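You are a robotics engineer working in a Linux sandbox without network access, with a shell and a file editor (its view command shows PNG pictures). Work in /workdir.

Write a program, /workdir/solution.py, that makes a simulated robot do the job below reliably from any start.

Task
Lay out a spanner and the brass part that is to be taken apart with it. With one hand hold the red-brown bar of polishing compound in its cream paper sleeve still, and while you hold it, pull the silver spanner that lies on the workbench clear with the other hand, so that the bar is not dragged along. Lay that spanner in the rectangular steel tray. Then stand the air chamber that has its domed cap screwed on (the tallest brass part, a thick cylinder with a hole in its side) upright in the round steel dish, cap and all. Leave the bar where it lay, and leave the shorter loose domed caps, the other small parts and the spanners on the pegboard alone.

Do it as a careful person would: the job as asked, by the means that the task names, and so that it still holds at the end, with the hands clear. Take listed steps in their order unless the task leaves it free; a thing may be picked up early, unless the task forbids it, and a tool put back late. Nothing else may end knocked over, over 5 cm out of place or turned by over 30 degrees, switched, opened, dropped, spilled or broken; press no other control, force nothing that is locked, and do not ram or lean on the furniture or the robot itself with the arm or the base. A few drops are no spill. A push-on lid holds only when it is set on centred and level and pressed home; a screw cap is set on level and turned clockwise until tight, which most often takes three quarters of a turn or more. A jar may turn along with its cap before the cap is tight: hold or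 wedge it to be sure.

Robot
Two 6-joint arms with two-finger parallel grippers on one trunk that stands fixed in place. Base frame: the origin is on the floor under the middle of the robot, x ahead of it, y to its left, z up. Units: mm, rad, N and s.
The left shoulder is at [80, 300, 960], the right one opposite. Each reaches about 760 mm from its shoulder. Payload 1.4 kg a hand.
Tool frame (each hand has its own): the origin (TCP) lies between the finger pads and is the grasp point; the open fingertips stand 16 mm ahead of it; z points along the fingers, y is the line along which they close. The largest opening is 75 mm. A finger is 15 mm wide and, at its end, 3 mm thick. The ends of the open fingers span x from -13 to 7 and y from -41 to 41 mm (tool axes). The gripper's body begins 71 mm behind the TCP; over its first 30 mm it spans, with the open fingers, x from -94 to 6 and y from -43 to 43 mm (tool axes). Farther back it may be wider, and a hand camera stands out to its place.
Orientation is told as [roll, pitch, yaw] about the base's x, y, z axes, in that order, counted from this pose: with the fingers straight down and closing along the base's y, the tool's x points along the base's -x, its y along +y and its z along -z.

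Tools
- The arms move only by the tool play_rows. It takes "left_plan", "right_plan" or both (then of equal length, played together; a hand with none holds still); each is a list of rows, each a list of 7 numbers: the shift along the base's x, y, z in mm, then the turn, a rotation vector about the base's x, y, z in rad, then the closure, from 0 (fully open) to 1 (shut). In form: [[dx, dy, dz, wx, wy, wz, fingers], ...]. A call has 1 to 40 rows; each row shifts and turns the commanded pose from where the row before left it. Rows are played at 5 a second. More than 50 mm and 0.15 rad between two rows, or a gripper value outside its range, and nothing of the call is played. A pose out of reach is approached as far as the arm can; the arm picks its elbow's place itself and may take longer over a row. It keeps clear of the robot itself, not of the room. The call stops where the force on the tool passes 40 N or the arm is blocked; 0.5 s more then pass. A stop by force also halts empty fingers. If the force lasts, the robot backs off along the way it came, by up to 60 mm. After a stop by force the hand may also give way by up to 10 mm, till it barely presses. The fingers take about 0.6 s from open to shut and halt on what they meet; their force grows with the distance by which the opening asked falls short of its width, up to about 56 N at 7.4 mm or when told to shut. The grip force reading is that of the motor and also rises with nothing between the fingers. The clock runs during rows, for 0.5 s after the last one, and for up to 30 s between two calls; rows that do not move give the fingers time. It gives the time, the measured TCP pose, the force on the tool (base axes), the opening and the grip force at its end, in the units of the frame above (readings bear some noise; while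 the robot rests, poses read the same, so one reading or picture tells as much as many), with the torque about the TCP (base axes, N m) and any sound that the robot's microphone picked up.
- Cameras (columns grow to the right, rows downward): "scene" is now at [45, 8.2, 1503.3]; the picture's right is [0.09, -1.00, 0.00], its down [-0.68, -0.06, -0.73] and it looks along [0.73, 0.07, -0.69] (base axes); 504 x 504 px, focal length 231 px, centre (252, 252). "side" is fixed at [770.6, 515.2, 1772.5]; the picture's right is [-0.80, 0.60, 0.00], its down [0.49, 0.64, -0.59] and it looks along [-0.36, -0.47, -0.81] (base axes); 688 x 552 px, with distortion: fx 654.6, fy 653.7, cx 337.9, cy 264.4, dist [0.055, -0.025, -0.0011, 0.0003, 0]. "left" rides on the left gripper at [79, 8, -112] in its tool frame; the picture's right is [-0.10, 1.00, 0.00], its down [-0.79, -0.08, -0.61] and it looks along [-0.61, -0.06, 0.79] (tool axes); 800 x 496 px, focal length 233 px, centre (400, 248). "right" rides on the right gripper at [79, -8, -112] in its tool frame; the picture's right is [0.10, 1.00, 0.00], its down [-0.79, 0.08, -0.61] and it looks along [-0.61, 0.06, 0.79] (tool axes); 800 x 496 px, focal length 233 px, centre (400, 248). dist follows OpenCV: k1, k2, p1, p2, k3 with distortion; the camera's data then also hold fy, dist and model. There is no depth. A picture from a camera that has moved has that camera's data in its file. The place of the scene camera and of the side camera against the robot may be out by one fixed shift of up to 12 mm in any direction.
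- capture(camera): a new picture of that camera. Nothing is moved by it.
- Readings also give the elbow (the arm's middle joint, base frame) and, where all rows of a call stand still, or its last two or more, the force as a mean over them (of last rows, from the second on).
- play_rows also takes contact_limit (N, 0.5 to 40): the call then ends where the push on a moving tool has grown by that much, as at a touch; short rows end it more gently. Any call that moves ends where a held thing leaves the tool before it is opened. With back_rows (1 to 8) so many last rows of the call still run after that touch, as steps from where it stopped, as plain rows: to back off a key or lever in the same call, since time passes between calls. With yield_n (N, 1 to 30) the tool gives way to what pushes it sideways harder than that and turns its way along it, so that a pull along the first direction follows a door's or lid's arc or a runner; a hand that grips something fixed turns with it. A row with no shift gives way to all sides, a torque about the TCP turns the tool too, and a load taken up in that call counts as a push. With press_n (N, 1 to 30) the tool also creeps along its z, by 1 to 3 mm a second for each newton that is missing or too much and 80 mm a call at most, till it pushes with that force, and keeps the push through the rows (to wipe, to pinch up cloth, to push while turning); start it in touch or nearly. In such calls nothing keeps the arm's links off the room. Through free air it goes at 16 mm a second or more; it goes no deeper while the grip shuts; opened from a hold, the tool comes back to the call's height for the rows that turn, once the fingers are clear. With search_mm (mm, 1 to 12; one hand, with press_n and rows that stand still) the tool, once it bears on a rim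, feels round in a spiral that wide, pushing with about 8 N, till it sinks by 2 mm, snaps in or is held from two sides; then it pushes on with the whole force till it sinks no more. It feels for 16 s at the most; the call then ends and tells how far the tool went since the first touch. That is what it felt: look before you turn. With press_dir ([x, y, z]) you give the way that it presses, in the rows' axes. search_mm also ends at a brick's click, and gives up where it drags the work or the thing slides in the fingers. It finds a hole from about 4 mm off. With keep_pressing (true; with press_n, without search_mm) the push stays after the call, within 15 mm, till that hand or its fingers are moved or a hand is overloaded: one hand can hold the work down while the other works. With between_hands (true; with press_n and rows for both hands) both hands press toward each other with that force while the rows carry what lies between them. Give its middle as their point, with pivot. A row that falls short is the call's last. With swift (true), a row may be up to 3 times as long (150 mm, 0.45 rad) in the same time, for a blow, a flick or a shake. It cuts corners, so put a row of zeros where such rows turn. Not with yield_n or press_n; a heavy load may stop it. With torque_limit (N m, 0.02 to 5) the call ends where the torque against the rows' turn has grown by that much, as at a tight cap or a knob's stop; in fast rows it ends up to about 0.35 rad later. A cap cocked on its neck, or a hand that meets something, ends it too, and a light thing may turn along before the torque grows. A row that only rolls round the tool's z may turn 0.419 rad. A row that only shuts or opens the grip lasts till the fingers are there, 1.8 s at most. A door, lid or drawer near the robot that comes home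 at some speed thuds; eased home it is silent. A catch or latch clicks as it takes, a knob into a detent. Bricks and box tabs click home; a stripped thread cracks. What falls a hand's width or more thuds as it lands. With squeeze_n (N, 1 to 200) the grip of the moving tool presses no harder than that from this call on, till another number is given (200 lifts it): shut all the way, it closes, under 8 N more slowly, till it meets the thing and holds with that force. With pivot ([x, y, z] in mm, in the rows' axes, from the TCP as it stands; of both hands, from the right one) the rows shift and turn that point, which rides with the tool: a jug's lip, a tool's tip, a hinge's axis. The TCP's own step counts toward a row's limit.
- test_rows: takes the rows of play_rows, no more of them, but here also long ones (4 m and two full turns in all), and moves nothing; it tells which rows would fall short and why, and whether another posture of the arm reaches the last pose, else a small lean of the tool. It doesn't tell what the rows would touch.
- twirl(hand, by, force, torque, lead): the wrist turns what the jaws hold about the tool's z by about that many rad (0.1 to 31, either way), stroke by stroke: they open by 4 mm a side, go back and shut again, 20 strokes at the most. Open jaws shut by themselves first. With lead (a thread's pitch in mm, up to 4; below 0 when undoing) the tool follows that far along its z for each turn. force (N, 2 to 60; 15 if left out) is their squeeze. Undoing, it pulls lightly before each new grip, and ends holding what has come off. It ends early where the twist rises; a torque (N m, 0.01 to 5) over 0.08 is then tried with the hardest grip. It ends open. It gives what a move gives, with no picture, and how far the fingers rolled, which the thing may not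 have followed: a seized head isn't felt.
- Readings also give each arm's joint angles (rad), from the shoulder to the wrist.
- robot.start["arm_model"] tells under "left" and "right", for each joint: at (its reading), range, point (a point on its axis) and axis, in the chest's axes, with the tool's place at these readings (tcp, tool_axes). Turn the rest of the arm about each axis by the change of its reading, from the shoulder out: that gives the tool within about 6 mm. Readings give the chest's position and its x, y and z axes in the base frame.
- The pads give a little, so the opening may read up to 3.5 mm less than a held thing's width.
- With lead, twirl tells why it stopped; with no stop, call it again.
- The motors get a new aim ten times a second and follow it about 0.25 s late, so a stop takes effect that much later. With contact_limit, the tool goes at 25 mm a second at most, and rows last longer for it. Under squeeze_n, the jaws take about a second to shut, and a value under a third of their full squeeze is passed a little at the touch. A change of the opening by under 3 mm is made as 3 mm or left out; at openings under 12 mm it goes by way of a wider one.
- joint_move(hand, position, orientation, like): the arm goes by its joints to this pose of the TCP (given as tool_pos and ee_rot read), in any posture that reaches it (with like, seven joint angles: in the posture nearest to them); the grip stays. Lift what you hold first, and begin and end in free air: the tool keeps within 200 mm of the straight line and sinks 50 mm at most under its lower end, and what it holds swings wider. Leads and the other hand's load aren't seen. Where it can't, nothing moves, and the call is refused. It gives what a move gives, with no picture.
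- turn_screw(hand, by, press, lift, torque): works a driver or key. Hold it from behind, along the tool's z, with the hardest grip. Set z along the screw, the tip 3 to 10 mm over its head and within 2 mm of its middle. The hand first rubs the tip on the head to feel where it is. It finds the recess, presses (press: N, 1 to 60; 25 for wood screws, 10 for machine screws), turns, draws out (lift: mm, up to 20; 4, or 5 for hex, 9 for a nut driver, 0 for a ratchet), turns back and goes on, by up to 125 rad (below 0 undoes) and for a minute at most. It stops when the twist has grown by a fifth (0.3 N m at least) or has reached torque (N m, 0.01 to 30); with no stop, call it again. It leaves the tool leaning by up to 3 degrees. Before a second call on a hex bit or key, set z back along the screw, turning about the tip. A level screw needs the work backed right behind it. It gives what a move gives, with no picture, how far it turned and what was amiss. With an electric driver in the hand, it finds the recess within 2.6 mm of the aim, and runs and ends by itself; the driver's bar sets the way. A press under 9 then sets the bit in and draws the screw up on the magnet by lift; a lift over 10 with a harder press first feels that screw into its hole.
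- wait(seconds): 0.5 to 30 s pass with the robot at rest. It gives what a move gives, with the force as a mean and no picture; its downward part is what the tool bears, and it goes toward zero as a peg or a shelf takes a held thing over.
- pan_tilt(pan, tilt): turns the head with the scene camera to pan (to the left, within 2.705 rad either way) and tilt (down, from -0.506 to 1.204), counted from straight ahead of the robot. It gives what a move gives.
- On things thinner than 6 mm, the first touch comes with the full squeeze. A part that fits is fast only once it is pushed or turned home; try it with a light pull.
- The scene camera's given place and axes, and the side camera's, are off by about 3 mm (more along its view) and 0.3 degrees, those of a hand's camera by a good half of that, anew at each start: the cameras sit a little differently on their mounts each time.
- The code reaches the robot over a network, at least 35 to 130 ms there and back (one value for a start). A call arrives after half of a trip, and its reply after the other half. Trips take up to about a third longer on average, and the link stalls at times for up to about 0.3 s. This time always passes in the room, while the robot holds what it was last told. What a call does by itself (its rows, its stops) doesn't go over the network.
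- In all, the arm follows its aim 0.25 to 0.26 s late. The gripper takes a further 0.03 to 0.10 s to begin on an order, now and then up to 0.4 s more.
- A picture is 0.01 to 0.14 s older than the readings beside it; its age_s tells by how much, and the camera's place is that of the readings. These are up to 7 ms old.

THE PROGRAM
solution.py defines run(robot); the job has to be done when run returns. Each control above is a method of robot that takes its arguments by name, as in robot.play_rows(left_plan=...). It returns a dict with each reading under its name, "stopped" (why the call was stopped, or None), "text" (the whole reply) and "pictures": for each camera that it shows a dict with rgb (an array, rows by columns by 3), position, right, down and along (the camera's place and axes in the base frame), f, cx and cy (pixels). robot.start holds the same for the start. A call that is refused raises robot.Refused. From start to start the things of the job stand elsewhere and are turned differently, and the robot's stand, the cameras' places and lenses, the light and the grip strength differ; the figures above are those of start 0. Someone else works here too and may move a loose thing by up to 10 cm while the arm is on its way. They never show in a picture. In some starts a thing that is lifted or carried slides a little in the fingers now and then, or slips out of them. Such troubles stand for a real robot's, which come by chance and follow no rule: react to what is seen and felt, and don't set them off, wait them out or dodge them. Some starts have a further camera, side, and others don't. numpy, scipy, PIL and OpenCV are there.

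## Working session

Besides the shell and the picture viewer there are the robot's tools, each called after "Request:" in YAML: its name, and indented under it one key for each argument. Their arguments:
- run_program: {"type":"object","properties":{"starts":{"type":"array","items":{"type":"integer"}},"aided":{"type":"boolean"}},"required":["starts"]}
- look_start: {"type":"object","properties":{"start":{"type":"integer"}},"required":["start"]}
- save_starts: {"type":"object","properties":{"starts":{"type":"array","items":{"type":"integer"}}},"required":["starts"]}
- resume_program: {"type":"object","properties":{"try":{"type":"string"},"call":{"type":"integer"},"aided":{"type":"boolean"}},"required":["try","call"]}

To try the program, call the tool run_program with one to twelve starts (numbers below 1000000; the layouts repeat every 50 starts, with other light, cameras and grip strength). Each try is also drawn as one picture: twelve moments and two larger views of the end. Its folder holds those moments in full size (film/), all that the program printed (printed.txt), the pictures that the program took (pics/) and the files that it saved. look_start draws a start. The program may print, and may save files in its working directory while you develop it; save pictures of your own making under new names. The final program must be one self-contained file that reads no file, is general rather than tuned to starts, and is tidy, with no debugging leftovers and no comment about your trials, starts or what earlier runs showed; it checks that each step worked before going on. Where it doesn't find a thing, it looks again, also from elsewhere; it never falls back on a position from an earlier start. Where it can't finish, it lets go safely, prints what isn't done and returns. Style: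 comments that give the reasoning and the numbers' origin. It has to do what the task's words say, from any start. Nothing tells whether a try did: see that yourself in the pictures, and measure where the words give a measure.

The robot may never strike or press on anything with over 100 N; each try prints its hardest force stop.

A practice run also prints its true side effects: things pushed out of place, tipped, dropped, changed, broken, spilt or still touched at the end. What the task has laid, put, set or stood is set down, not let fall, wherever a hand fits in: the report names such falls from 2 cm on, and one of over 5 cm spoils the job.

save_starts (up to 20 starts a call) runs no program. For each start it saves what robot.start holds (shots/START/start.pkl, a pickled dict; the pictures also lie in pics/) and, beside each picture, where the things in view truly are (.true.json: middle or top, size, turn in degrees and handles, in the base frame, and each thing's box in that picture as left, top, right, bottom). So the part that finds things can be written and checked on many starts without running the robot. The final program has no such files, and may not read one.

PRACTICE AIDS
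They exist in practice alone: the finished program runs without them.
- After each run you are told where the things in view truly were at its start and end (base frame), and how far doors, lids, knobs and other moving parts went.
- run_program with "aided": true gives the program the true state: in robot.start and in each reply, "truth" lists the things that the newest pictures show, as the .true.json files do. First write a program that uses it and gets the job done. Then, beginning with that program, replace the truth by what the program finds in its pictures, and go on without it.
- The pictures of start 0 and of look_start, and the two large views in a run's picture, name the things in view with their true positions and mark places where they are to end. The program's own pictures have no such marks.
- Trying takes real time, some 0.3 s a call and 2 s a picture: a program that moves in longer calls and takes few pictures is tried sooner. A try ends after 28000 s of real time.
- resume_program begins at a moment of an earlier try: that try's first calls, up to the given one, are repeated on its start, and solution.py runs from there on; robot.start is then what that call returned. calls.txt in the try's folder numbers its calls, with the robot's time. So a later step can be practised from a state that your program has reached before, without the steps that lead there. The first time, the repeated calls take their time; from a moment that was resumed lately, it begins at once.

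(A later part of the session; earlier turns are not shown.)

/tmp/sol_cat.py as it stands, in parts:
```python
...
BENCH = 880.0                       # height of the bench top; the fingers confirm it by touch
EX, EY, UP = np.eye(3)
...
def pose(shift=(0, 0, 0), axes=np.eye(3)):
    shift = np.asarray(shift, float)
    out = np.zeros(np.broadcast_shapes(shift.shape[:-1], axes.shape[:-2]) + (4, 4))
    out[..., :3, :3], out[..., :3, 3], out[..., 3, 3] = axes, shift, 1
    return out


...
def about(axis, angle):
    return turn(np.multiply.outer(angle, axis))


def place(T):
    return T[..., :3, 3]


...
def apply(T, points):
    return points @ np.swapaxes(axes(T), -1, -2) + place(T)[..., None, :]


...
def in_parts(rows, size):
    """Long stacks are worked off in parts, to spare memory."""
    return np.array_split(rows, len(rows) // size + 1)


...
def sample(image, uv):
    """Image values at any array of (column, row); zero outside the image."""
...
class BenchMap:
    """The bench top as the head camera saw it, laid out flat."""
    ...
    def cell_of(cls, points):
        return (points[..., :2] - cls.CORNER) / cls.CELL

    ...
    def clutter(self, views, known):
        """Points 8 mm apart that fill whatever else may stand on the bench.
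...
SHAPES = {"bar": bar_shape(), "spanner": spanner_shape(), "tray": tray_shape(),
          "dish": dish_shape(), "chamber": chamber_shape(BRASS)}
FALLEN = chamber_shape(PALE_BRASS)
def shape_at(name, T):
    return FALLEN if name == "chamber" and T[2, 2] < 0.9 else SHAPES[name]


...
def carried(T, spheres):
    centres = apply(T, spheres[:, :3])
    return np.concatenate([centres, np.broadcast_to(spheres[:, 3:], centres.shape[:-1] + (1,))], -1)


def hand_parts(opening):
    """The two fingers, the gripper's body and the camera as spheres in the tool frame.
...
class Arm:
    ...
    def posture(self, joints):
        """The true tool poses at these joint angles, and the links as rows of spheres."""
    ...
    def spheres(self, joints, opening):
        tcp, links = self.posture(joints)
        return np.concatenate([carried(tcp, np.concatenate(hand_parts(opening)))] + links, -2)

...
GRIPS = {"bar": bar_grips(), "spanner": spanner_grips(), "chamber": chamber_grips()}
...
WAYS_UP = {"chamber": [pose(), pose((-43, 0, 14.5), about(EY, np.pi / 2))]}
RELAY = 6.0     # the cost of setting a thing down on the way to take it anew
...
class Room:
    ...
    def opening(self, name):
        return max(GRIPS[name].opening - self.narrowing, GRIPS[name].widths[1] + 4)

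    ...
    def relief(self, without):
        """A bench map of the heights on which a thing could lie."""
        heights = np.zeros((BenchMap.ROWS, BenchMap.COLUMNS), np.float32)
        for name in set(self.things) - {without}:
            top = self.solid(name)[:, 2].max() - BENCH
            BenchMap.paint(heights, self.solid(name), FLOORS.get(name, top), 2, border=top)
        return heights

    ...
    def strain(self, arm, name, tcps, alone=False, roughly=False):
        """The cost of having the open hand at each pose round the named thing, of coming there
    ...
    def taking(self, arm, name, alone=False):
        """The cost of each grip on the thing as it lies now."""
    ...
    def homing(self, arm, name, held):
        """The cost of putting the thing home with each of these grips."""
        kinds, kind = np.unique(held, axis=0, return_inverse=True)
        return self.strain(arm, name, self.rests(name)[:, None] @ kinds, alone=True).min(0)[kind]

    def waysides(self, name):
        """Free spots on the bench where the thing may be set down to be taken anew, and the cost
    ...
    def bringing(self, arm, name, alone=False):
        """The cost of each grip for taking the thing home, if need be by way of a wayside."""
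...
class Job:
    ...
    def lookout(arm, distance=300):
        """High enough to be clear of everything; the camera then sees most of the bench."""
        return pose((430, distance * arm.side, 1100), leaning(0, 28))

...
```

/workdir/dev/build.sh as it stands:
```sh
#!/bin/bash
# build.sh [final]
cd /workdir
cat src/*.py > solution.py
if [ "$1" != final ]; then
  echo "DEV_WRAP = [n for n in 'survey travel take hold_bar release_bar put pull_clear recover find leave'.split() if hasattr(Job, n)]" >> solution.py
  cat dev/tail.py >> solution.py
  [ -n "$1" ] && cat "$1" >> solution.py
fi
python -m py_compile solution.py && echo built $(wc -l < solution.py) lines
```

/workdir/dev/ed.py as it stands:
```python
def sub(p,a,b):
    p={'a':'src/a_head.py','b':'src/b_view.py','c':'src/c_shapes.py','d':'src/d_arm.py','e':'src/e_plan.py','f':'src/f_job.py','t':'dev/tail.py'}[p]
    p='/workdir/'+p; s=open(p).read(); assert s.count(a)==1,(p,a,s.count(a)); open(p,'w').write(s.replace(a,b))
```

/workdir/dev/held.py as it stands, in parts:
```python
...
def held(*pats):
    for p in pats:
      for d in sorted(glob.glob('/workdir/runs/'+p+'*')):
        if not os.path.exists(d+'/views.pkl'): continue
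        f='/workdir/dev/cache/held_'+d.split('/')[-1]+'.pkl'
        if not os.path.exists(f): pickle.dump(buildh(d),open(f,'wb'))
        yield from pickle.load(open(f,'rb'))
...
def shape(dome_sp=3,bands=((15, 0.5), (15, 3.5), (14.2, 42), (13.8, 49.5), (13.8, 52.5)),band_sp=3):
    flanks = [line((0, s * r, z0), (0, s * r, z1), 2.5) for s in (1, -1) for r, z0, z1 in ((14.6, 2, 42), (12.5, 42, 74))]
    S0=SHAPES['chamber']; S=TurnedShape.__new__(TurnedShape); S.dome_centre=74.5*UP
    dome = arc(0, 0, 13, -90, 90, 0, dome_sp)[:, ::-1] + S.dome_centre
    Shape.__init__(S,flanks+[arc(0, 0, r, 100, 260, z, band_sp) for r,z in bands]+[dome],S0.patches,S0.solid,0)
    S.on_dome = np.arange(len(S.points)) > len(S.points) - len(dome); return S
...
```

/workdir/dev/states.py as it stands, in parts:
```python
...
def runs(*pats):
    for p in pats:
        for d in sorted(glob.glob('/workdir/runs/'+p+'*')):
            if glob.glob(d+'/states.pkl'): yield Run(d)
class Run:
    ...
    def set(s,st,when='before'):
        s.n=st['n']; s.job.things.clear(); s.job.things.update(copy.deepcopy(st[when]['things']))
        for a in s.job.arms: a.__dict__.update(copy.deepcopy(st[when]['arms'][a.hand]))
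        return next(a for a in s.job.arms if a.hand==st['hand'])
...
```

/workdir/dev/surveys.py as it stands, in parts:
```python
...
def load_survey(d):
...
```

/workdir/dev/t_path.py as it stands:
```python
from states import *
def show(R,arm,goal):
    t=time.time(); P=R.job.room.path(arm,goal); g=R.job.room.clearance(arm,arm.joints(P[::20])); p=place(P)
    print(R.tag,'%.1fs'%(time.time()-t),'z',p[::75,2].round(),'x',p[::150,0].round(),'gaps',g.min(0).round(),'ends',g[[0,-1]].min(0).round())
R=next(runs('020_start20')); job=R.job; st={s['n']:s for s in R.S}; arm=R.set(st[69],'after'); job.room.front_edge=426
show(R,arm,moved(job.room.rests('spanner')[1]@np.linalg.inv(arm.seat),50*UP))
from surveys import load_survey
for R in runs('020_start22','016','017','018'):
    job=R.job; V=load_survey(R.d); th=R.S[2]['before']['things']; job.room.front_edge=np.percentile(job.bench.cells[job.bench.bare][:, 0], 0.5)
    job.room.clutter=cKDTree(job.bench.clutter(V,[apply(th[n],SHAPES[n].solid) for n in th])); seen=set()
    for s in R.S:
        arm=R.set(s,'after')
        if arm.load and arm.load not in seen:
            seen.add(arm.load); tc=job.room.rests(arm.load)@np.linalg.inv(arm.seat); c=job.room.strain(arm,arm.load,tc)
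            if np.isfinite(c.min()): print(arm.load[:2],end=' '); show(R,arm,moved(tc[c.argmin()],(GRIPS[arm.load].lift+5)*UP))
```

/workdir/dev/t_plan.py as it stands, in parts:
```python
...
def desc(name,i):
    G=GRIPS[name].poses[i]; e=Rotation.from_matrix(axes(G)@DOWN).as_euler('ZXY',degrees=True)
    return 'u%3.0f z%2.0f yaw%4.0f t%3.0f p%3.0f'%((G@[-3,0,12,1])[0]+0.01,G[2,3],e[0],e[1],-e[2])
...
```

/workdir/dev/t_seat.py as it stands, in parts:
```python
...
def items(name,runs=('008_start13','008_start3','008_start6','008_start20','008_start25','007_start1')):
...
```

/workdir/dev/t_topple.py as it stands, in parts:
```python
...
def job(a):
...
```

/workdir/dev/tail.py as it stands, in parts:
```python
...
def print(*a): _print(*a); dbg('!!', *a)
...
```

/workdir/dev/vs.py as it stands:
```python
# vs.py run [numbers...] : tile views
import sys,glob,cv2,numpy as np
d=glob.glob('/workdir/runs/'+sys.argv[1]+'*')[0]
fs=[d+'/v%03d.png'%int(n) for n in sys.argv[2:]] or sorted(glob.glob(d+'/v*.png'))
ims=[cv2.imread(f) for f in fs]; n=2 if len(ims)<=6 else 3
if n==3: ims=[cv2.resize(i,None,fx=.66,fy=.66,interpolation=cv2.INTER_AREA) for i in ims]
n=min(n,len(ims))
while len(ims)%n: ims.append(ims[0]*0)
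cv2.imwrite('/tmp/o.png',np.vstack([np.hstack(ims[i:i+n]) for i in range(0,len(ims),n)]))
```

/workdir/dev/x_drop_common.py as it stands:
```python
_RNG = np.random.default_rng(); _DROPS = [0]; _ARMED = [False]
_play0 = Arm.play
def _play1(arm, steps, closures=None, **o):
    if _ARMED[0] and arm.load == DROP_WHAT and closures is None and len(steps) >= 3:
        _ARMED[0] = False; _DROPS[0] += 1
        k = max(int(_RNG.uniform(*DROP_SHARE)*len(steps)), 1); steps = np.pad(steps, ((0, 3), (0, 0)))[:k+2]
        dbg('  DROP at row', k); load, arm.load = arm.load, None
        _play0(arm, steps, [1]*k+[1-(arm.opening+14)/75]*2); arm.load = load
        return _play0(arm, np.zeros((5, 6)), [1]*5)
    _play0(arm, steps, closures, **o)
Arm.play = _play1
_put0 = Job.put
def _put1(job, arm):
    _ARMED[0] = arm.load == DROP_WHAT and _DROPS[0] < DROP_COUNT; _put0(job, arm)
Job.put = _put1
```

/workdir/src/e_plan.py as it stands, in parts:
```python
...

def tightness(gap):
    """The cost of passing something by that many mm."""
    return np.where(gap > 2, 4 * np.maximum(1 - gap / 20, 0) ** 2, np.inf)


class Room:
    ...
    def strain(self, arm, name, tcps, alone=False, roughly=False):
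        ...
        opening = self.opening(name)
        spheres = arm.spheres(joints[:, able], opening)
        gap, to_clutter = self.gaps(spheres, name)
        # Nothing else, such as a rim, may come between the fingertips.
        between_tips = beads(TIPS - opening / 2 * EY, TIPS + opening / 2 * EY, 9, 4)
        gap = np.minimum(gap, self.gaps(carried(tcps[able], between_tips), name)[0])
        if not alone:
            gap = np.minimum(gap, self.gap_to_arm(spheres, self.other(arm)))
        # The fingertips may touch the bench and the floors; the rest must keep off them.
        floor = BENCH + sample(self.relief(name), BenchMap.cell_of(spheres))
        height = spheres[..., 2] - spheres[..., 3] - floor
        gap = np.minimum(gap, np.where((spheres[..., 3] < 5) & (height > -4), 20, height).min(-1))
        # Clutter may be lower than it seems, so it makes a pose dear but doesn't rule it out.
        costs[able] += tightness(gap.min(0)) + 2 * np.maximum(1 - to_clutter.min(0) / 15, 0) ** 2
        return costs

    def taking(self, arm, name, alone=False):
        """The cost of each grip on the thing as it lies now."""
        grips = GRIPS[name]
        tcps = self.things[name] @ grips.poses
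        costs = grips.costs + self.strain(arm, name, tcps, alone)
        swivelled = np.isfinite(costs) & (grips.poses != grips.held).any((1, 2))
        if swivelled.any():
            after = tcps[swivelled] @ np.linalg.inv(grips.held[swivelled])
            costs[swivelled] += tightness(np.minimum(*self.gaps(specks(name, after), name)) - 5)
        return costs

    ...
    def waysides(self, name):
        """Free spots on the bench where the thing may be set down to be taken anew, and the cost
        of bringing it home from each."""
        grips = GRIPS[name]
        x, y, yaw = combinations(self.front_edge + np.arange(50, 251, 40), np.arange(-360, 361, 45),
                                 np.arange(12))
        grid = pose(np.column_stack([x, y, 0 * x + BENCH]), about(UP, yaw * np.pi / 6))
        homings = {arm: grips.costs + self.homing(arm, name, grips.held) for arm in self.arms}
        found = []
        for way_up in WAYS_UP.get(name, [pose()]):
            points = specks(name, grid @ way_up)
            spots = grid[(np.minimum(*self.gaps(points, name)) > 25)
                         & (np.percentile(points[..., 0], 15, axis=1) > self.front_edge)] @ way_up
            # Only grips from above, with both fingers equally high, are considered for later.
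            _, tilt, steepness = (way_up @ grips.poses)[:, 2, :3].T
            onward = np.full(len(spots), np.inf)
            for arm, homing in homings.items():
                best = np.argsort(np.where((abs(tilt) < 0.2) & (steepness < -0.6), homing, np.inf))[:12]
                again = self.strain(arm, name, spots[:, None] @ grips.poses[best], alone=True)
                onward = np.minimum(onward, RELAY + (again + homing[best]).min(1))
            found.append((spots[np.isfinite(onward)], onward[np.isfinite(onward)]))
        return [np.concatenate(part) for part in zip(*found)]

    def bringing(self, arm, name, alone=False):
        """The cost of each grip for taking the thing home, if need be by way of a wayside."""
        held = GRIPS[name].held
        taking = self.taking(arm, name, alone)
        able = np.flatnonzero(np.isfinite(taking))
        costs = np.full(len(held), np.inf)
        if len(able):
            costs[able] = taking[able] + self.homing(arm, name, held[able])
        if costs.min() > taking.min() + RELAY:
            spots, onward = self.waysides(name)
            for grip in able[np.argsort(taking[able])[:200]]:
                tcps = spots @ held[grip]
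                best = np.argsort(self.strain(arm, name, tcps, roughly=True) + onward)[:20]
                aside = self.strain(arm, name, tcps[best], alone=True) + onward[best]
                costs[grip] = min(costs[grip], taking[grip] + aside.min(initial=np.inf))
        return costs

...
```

```bash
cd /workdir/dev && export OMP_NUM_THREADS=1 OPENBLAS_NUM_THREADS=1 && python - <<'E'
from ed import sub
sub('e','''            # Every other pair is brought down to the straight line, and keeps only its sidestep.
''','''            # Every other pair is brought onto the straight line, and keeps mainly its sidestep.
''')
sub('e','place(arm.posture(direct)[0])) * (1, 1, 0)','place(arm.posture(direct)[0])) * (1, 1, 0.2)')
E
./build.sh final; python t_path.py | cut -c1-170; cat > t_22.py <<'E'
from states import *
from surveys import load_survey
from t_plan import desc
R=next(runs('020_start22')); job=R.job; room=job.room; V=load_survey(R.d); th=R.S[2]['before']['things']; room.front_edge=np.percentile(job.bench.cells[job.bench.bare][:, 0], 0.5)
room.clutter=cKDTree(job.bench.clutter(V,[apply(th[n],SHAPES[n].solid) for n in th])); arm=R.set(R.S[-1],'after'); arm.load=None
for a in job.arms: a.read=Job.lookout(a)
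job.things['chamber']=pose((628.6,145.6,895),about(UP,np.radians(-14))@about(EY,np.pi/2))
for room.narrowing in (0,12,24):
    t=time.time(); tk=room.taking(arm,'chamber'); cs=room.bringing(arm,'chamber'); print(tk.min(),np.isfinite(tk).sum(),cs.min(),desc('chamber',cs.argmin()),time.time()-t)
E
python t_22.py; python t_topple.py | awk '{print}' | grep -E "inf|nar[12]"
```

```text
built 1645 lines
020_start20 2.4s z [945. 946. 948. 950. 954. 958. 956. 952.] x [466. 470. 470. 470.] gaps [  3.  23.  inf 167.  32.] ends [  3.  23.  inf 167.  32.]
sp 020_start22 0.0s z [936. 938. 939. 940. 940. 943. 943. 945.] x [646. 617. 582. 535.] gaps [ 29.  27.  21. 200.  32.] ends [ 29.  32.  73. 200.  32.]
ch 020_start22 0.0s z [957. 960. 964. 967. 970. 973. 976. 978.] x [602. 594. 582. 566.] gaps [ 92.  21.  66. 346.  32.] ends [ 92.  53.  66. 346.  32.]
sp 016_start52 0.0s z [937. 940. 943. 945. 947. 948. 949. 950.] x [451. 446. 439. 430.] gaps [ 16.  26.  inf 112.  32.] ends [ 16.  32.  inf 112.  32.]
ch 016_start52 0.0s z [954. 957. 960. 963. 966. 969. 971. 974.] x [544. 528. 513. 497.] gaps [ 84.  23.  71. 424.  32.] ends [ 84.  61.  71. 424.  32.]
sp 016_start59 3.4s z [938. 939. 942. 945. 950. 955. 954. 951.] x [454. 457. 456. 455.] gaps [ 35.  25.  inf 124.  32.] ends [ 35.  32.  inf 124.  32.]
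ch 016_start59 0.0s z [957. 963. 968. 972. 975. 977. 979. 979.] x [550. 550. 538. 514.] gaps [ 79.  31.  76. 281.  32.] ends [ 79.  61.  78. 281.  32.]
sp 017_start109 4.3s z [941. 951. 957. 954. 953. 955. 957. 953.] x [492. 480. 471. 461.] gaps [ 37.  24.  68. 130.  32.] ends [ 37.  31.  96. 130.  32.]
sp 017_start56 0.1s z [937. 939. 941. 943. 945. 946. 948. 950.] x [527. 510. 493. 474.] gaps [  1.  22.  inf 191.  32.] ends [  1.  31.  inf 191.  32.]
ch 017_start56 0.0s z [ 960.  971.  981.  990.  997. 1003. 1007. 1009.] x [603. 584. 557. 522.] gaps [ 24.  23.  74. 344.  24.] ends [ 24.  27.  74. 344.  24.]
ch 018_start51 0.0s z [957. 961. 964. 968. 971. 973. 975. 977.] x [546. 528. 504. 475.] gaps [ 39.  25.  78. 399.  32.] ends [ 39.  62.  78. 399.  32.]
7.228411602271084 8 inf u -7 z33 yaw  -0 t  0 p-140 3.2477433681488037
7.120589061330191 8 inf u -7 z33 yaw  -0 t  0 p-140 2.2633895874023438
7.123870757032321 8 inf u -7 z33 yaw  -0 t  0 p-140 2.289794921875
 6 r 44 mid [511. 334.] ax [-0.8 -0.6  0. ] nar12 | l take 8.8(9) bring 12.5 z73 yaw-165 t  0 p-50 0s
13 r107 mid [611. 216.] ax [ 0. -1. -0.] nar24 | l take 7.9(3) bring 11.9 z62 yaw  30 t  0 p 70 2s
25 r171 mid [520. 260.] ax [1.  0.1 0. ] nar12 | l take 3.2(49) bring 23.0 z22 yaw  15 t  0 p110 relay 8s
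27 r159 mid [626. 319.] ax [0.7 0.8 0. ] nar24 | l take 4.0(20) bring inf  9s
28 r 43 mid [569. 463.] ax [ 0.5 -0.9 -0. ] nar24 | l take 6.8(24) bring 19.0 z34 yaw-165 t  0 p-90 relay 7s
29 r158 mid [600. 230.] ax [ 0.8 -0.6  0. ] nar24 | l take 3.4(26) bring inf  9s
```

```bash
cd /workdir/dev && python vs.py 020_start22 92 96
```

```text
(no output)
```

View /tmp/o.png

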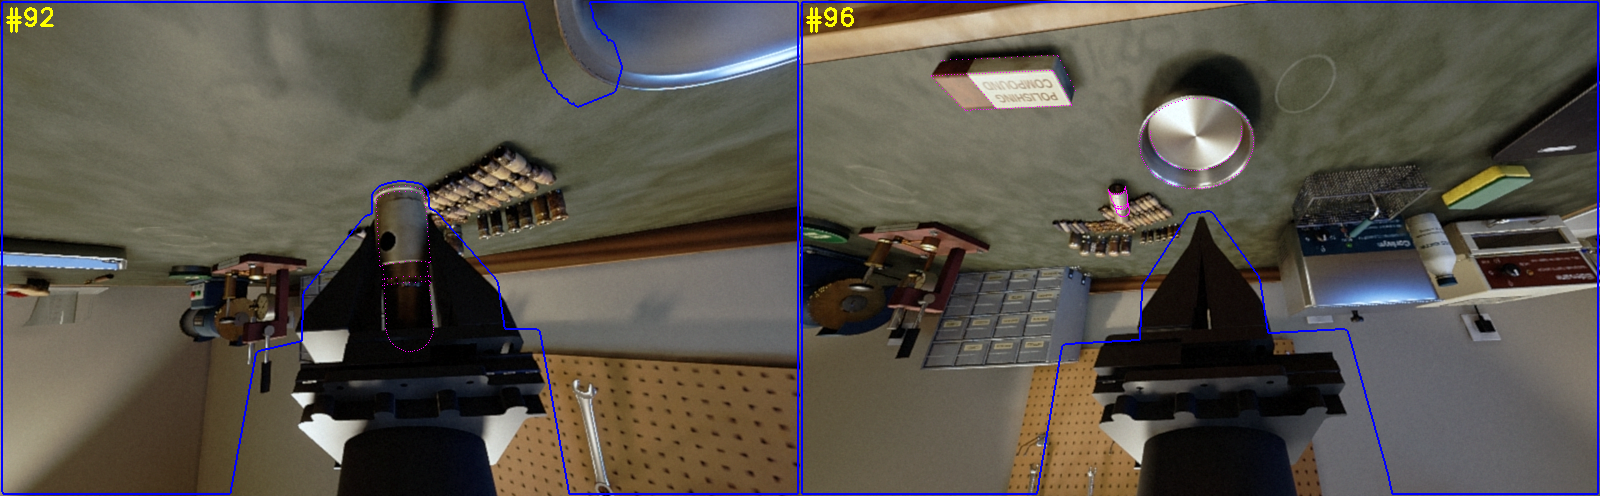

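```bash
cd /workdir/dev && export OMP_NUM_THREADS=1 OPENBLAS_NUM_THREADS=1 && cat >> t_22.py <<'E'
spots,on=room.waysides('chamber'); ly=spots[:,2,2]<.5; print(len(spots),ly.sum())
hd=np.degrees(np.arctan2(spots[ly,1,2],spots[ly,0,2])).round(); print(np.unique(hd,return_counts=True))
G=GRIPS['chamber']; h=G.costs+room.homing(arm,'chamber',G.held); W=WAYS_UP['chamber'][1]; _,tilt,st=(W@G.poses)[:,2,:3].T
h=np.where((abs(tilt)<.2)&(st<-.6),h,np.inf)
for g in np.argsort(h)[:min(40,np.isfinite(h).sum())]:
    c=room.strain(arm,'chamber',spots[ly]@G.poses[g],alone=True); print(desc('chamber',g),'%.1f'%h[g],np.isfinite(c).sum(),end=' | ')
for g in np.flatnonzero(np.isfinite(tk)):
    c=room.strain(arm,'chamber',spots[ly]@G.poses[g],alone=True); r=room.strain(arm,'chamber',spots[ly]@G.poses[g],roughly=True); print('\n',desc('chamber',g),np.isfinite(r).sum(),np.isfinite(c).sum(),end='')
E
sed -i 's/for room.narrowing in (0,12,24)/for room.narrowing in (0,)/' t_22.py; python t_22.py
```

```text
7.228411602271084 8 inf u -7 z33 yaw  -0 t  0 p-140 3.7816274166107178
206 1
(array([-150.]), array([1]))
u  7 z27 yaw  -0 t  0 p 40 0.0 0 | u  9 z27 yaw  -0 t  0 p 50 0.2 0 | u  3 z32 yaw  -0 t  0 p 40 0.8 0 | u  4 z31 yaw  -0 t  0 p 50 1.0 0 | u  7 z59 yaw  -0 t  0 p 40 2.0 0 | u  9 z59 yaw  -0 t  0 p 50 2.2 0 | u 10 z59 yaw  -0 t  0 p 60 2.7 1 | u  3 z64 yaw  -0 t  0 p 40 2.8 0 | u -1 z37 yaw  -0 t  0 p 40 3.0 0 | u  4 z63 yaw  -0 t  0 p 50 3.0 0 | u -1 z35 yaw  -0 t  0 p 50 3.2 0 | u  5 z62 yaw  -0 t  0 p 60 3.4 1 | u  5 z30 yaw  -0 t  0 p 60 3.7 1 | u 11 z58 yaw  -0 t  0 p 70 4.5 0 | u  5 z60 yaw  -0 t  0 p 70 4.9 0 | u -1 z69 yaw  -0 t  0 p 40 5.0 0 | u -0 z33 yaw  -0 t  0 p 60 5.1 1 | u -1 z67 yaw  -0 t  0 p 50 5.2 0 | u -0 z65 yaw  -0 t  0 p 60 5.6 0 | u  8 z65 yaw 180 t  0 p-40 6.0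 0 | u  5 z69 yaw 180 t  0 p-40 6.3 0 | u -0 z62 yaw  -0 t  0 p 70 6.7 0 | u  5 z69 yaw 180 t  0 p-50 8.0 0 | u  1 z74 yaw 180 t  0 p-40 8.8 1 | u  1 z73 yaw 180 t  0 p-50 9.0 0 | 
 u  5 z23 yaw  -0 t  0 p140 0 0
 u  1 z18 yaw  -0 t  0 p140 0 0
 u  1 z18 yaw  15 t  0 p140 0 0
 u  1 z18 yaw -15 t  0 p140 0 0
 u  5 z55 yaw  -0 t  0 p140 0 0
 u  1 z50 yaw  -0 t  0 p140 0 0
 u  1 z50 yaw  15 t  0 p140 0 0
 u  1 z50 yaw -15 t  0 p140 0 0
```

```bash
cd /workdir/dev && export OMP_NUM_THREADS=1 OPENBLAS_NUM_THREADS=1 && python - <<'E'
from ed import sub
sub('e','''def tightness(gap):''','''def gap_to_floor(spheres, floor):
    """The fingertips, which are the smallest spheres, may touch it; the rest must keep off."""
    height = spheres[..., 2] - spheres[..., 3] - floor
    return np.where((spheres[..., 3] < 5) & (height > -4), np.inf, height).min(-1)


def tightness(gap):''')
sub('e','''        # The fingertips may touch the bench and the floors; the rest must keep off them.
        floor = BENCH + sample(self.relief(name), BenchMap.cell_of(spheres))
        height = spheres[..., 2] - spheres[..., 3] - floor
        gap = np.minimum(gap, np.where((spheres[..., 3] < 5) & (height > -4), 20, height).min(-1))
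''','''        floor = BENCH + sample(self.relief(name), BenchMap.cell_of(spheres))
        gap = np.minimum(gap, gap_to_floor(spheres, floor))
''')
sub('e','''            # Only grips from above, with both fingers equally high, are considered for later.
            _, tilt, steepness = (way_up @ grips.poses)[:, 2, :3].T
            onward = np.full(len(spots), np.inf)
            for arm, homing in homings.items():
                best = np.argsort(np.where((abs(tilt) < 0.2) & (steepness < -0.6), homing, np.inf))[:12]
                again = self.strain(arm, name, spots[:, None] @ grips.poses[best], alone=True)
                onward = np.minimum(onward, RELAY + (again + homing[best]).min(1))
''','''            hand = carried(way_up @ grips.poses, np.concatenate(hand_parts(self.opening(name))))
            onward = np.full(len(spots), np.inf)
            for arm, homing in homings.items():
                best = np.argsort(homing + tightness(gap_to_floor(hand, 0)))[:100]
                again = self.least_strain(arm, name, spots[:, None] @ grips.poses[best], homing[best])
                onward = np.minimum(onward, RELAY + again)
''')
sub('e','''    def taking(self, arm, name, alone=False):''','''    def least_strain(self, arm, name, tcps, extra):
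        """The least sum of strain and extra cost in each row of poses, for the arm alone. To save
        time, only the six that seem best at a glance are looked into."""
        extra = np.broadcast_to(extra, tcps.shape[:2])
        glance = self.strain(arm, name, tcps, roughly=True) + extra
        best = np.arange(len(tcps))[:, None], np.argsort(glance, 1)[:, :6]
        return (self.strain(arm, name, tcps[best], alone=True) + extra[best]).min(1, initial=np.inf)

    def taking(self, arm, name, alone=False):''')
sub('e','''            for grip in able[np.argsort(taking[able])[:200]]:
                tcps = spots @ held[grip]
                best = np.argsort(self.strain(arm, name, tcps, roughly=True) + onward)[:20]
                aside = self.strain(arm, name, tcps[best], alone=True) + onward[best]
                costs[grip] = min(costs[grip], taking[grip] + aside.min(initial=np.inf))
''','''            for best in in_parts(able[np.argsort(taking[able])[:200]], 40):
                aside = self.least_strain(arm, name, spots @ held[best, None], onward)
                costs[best] = np.minimum(costs[best], taking[best] + aside)
''')
E
./build.sh final; sed -i '/^G=GRIPS/,$d' t_22.py; python t_22.py; python t_topple.py | grep -E "inf|nar[12]|relay"; python t_plan.py | cut -c1-110
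```

```text
built 1654 lines
7.228411602271084 8 inf u -7 z33 yaw  -0 t  0 p-140 4.258424282073975
547 121
(array([-150., -120.,   60.,   90.,  120.,  150.,  180.]), array([17,  4,  1, 16, 27, 27, 29]))
 1 r 26 mid [415. 411.] ax [-1.  -0.1 -0. ] nar0 | l take 3.2(28) bring 12.9 z37 yaw 180 t  0 p-40 relay 5s
 2 r139 mid [560. 342.] ax [-0.8  0.5  0. ] nar0 | l take 4.3(16) bring 14.5 z68 yaw 180 t  0 p-60 relay 3s
 3 r173 mid [568. 217.] ax [ 0.2 -1.  -0. ] nar0 | l take 4.4(18) bring 16.7 z34 yaw-165 t  0 p-90 relay 3s
 5 r  6 mid [490. 339.] ax [0.1 1.  0. ] nar0 | l take 5.2(20) bring 20.5 z36 yaw 165 t  0 p-80 relay 3s
 6 r 44 mid [511. 334.] ax [-0.8 -0.6  0. ] nar12 | l take 8.8(9) bring 12.5 z73 yaw-165 t  0 p-50 0s
10 r 23 mid [453. 247.] ax [ 1.  -0.2 -0. ] nar0 | l take 3.7(37) bring 17.0 z23 yaw  -0 t  0 p130 relay 5s
11 r 36 mid [505. 429.] ax [ 0.1  1.  -0.2] nar0 | l take 3.1(43) bring 15.2 z34 yaw 165 t  0 p-90 relay 4s
13 r107 mid [611. 216.] ax [ 0. -1. -0.] nar12 | l take 8.4(2) bring 22.5 z60 yaw  30 t  0 p 80 relay 7s
20 r127 mid [545. 237.] ax [-0.7  0.7  0. ] nar0 | l take 4.4(12) bring 17.6 z71 yaw 165 t  0 p-60 relay 8s
21 r 15 mid [398. 302.] ax [ 1.   0.1 -0. ] nar0 | l take 3.1(51) bring 15.5 z26 yaw  -0 t  0 p110 relay 13s
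23 r198 mid [594. 128.] ax [-0.8  0.6  0. ] nar0 | l take 6.3(6) bring 14.3 z68 yaw 180 t  0 p-60 relay 5s
24 r 35 mid [499. 373.] ax [-1.  -0.1 -0. ] nar12 | l take 7.3(20) bring 12.0 z74 yaw-165 t  0 p-40 6s
25 r171 mid [520. 260.] ax [1.  0.1 0. ] nar0 | l take 3.2(42) bring 19.9 z22 yaw  15 t  0 p110 relay 10s
27 r159 mid [626. 319.] ax [0.7 0.8 0. ] nar0 | l take 4.0(11) bring 21.1 z27 yaw  -0 t  0 p130 relay 7s
28 r 43 mid [569. 463.] ax [ 0.5 -0.9 -0. ] nar24 | l take 6.8(24) bring 19.0 z34 yaw-165 t  0 p-90 relay 18s
29 r158 mid [600. 230.] ax [ 0.8 -0.6  0. ] nar24 | l take 3.4(26) bring 18.9 z24 yaw  15 t  0 p110 relay 16s
 0 l bar u  0 z26 yaw  -0 t-18 p 30 | sp u  4 z17 yaw-164 t  6 p 48 direct 8.1 1.9s | ch 0.0 u  2 z27 yaw  75 
 1 l bar u  0 z17 yaw 180 t  0 p 20 | sp u  4 z17 yaw  -0 t  0 p 24 direct 0.2 4.5s | ch 0.0 u  4 z28 yaw  45 
 2 l bar u-24 z29 yaw  -0 t 24 p 20 | sp u  4 z17 yaw  -0 t  0 p 24 direct 0.2 6.5s | ch 0.0 u  4 z28 yaw  45 
 3 l bar u  0 z26 yaw 180 t-18 p 10 | sp u-11 z17 yaw 180 t  0 p 16 direct 0.7 6.4s | ch 0.0 u -3 z28 yaw 120 
 4 l bar u  0 z17 yaw  -0 t  0 p 20 | sp u  4 z17 yaw 180 t  0 p 24 direct 0.3 3.3s | ch 0.0 u  4 z28 yaw  30 
 5 l bar u 24 z17 yaw  -0 t  0 p 40 | sp u-11 z17 yaw  -0 t  0 p 40 direct 3.3 3.5s | ch 0.1 u -5 z27 yaw 135 
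 6 l bar u  0 z17 yaw 180 t  0 p 30 | sp u  4 z17 yaw 180 t  0 p 32 direct 0.4 0.7s | ch 0.6 u -3 z27 yaw 120 
 7 l bar u-48 z17 yaw  -0 t  0 p 30 | sp u  4 z17 yaw 180 t  0 p 24 direct 0.2 2.8s | ch 0.0 u  6 z27 yaw  30 
 8 l bar u  0 z22 yaw 180 t 12 p 50 | sp u  4 z17 yaw 180 t  0 p 24 direct 0.2 4.5s | ch 0.0 u  1 z28 yaw  75 
 9 l bar u 48 z29 yaw 180 t 24 p-10 | sp u  4 z17 yaw 180 t  0 p 40 direct 1.0 1.4s | ch 0.0 u  6 z27 yaw  30 
10 l bar u  0 z20 yaw  -0 t -6 p 10 | sp u-11 z16 yaw 156 t  0 p 48 direct 9.3 0.6s | ch 0.0 u  3 z28 yaw  60 
11 l bar u 48 z20 yaw 180 t -6 p 40 | sp u  4 z17 yaw-172 t  0 p 40 direct 1.9 3.1s | ch 0.0 u  4 z28 yaw  45 
12 r bar u-48 z21 yaw  -0 t -6 p 30 | sp u-11 z17 yaw  -0 t  0 p 32 direct 7.1 2.5s | ch 0.0 u  2 z27 yaw  75 
13 l bar u  0 z17 yaw  -0 t  0 p 30 | sp u  4 z17 yaw  -0 t  0 p 40 direct 0.8 0.3s | ch 0.7 u -2 z27 yaw 105 
14 l bar u  0 z17 yaw  -0 t  0 p 20 | sp u  4 z17 yaw 180 t  0 p 16 direct 0.0 2.8s | ch 0.0 u  4 z28 yaw  45 
15 l bar u  0 z17 yaw  -0 t  0 p 10 | sp u  4 z17 yaw  -0 t  0 p 24 direct 0.2 4.4s | ch 0.0 u  4 z28 yaw  45 
16 l bar u 48 z28 yaw  -0 t-24 p 40 | sp u 19 z17 yaw 180 t  0 p 40 direct 2.5 5.4s | ch 0.0 u  3 z27 yaw  60 
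17 r bar u  0 z17 yaw 180 t  0 p 40 | sp u  4 z17 yaw 180 t  0 p 24 direct 6.6 4.6s | ch 0.0 u  4 z28 yaw  45 
18 l bar u-24 z17 yaw 180 t  0 p 20 | sp u  4 z17 yaw 180 t  0 p 32 direct 0.4 3.4s | ch 0.0 u  4 z28 yaw  45 
19 l bar u 24 z17 yaw 180 t  0 p 20 | sp u  4 z17 yaw 180 t  0 p 32 direct 0.4 0.6s | ch 0.0 u  4 z28 yaw  45 
20 l bar u  0 z23 yaw 180 t 12 p 10 | sp u  4 z17 yaw  -0 t  0 p 24 direct 0.2 0.7s | ch 0.0 u  5 z27 yaw  45 
21 l bar u  0 z17 yaw 180 t  0 p 10 | sp u  4 z17 yaw 180 t  0 p 24 direct 0.2 3.2s | ch 0.0 u  4 z28 yaw  30 
22 l bar u 24 z17 yaw  -0 t  0 p 30 | sp u 19 z17 yaw 180 t  0 p 40 direct 2.6 1.8s | ch 0.5 u  2 z27 yaw  75 
23 l bar u 24 z26 yaw  -0 t-12 p-20 | sp u-26 z17 yaw-164 t  0 p 40 direct 5.0 2.5s | ch 0.0 u  2 z27 yaw  75 
24 l bar u  0 z17 yaw 180 t  0 p 20 | sp u  4 z17 yaw 180 t  0 p 24 direct 0.2 3.7s | ch 0.0 u  4 z28 yaw  45 
25 l bar u  0 z17 yaw 180 t  0 p 10 | sp u  4 z17 yaw   8 t  0 p 40 direct 1.5 2.0s | ch 0.0 u  4 z28 yaw  45 
26 l bar u-24 z17 yaw  -0 t  0 p 20 | sp u  4 z18 yaw   8 t  0 p -8 direct 2.8 5.7s | ch 0.1 u  5 z28 yaw  15 
27 l bar u  0 z17 yaw  -0 t  0 p 20 | sp u  4 z17 yaw 180 t  0 p 40 direct 1.3 2.7s | ch 0.0 u  5 z27 yaw  45 
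28 l bar u  0 z21 yaw 180 t  6 p 20 | sp u  4 z17 yaw  -0 t  0 p 24 direct 0.2 2.7s | ch 0.0 u  5 z27 yaw  45 
29 l bar u 24 z17 yaw  -0 t  0 p 30 | sp u  4 z17 yaw  -0 t  0 p 40 direct 0.8 0.5s | ch 0.0 u  5 z27 yaw  45 
```

```bash
cd /workdir/dev && export OMP_NUM_THREADS=1 OPENBLAS_NUM_THREADS=1 && python - <<'E'
from ed import sub
sub('e','''            onward = np.full(len(spots), np.inf)
''','''            # If nothing else helps, the thing is brought nearer, where more grips are within reach.
            onward = 5 * RELAY + (place(spots)[:, 0] - self.front_edge) / 20
''')
sub('e','''            found.append((spots[np.isfinite(onward)], onward[np.isfinite(onward)]))
''','''            found.append((spots, onward))
''')
sub('e','''        return max(GRIPS[name].opening - self.narrowing, GRIPS[name].widths[1] + 4)
''','''        """A fallen chamber, unlike a standing one, may be brushed, and has the floor close by."""
        narrowing = self.narrowing + 12 * (shape_at(name, self.things[name]) is FALLEN)
        return max(GRIPS[name].opening - narrowing, GRIPS[name].widths[1] + 4)
''')
E
python t_22.py; head -8 x_1.py; (cat x_chamber.py; echo "DROP_WHAT, DROP_COUNT, DROP_SHARE = 'chamber', 1, (0.15, 0.95)"; cat x_drop_common.py) > x_2.py; sed -i "s/load, arm.load = arm.load, None/load, arm.load = arm.load, None/" x_2.py; ./build.sh dev/x_2.py
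```

```text
7.120589061330191 8 40.42491946852818 u  1 z18 yaw  -0 t  0 p140 7.674686908721924
1505 653
(array([-150., -120.,  -90.,  -60.,  -30.,    0.,   30.,   60.,   90.,  120.,  150.,  180.]), array([52, 55, 60, 54, 52, 54, 52, 54, 60, 57, 50, 53]))

# experiment: chamber step only
_bh = Job.bring_home
def _bh2(job, name):
    if name == 'spanner': job.pulled = True; return
    _bh(job, name)
Job.bring_home = _bh2
DROP_WHAT, DROP_COUNT, DROP_SHARE = 'chamber', 2, (.2, 1.05)
built 1798 lines
```

```bash
cd /workdir/dev && python - <<'E'
from ed import sub
sub('e','''        narrowing = self.narrowing + 12 * (shape_at(name, self.things[name]) is FALLEN)
        return max(GRIPS[name].opening - narrowing, GRIPS[name].widths[1] + 4)
''','''        fallen = shape_at(name, self.things.get(name, pose())) is FALLEN
        return max(GRIPS[name].opening - self.narrowing - 12 * fallen, GRIPS[name].widths[1] + 4)
''')
E
./build.sh dev/x_2.py
```

```text
built 1798 lines
```

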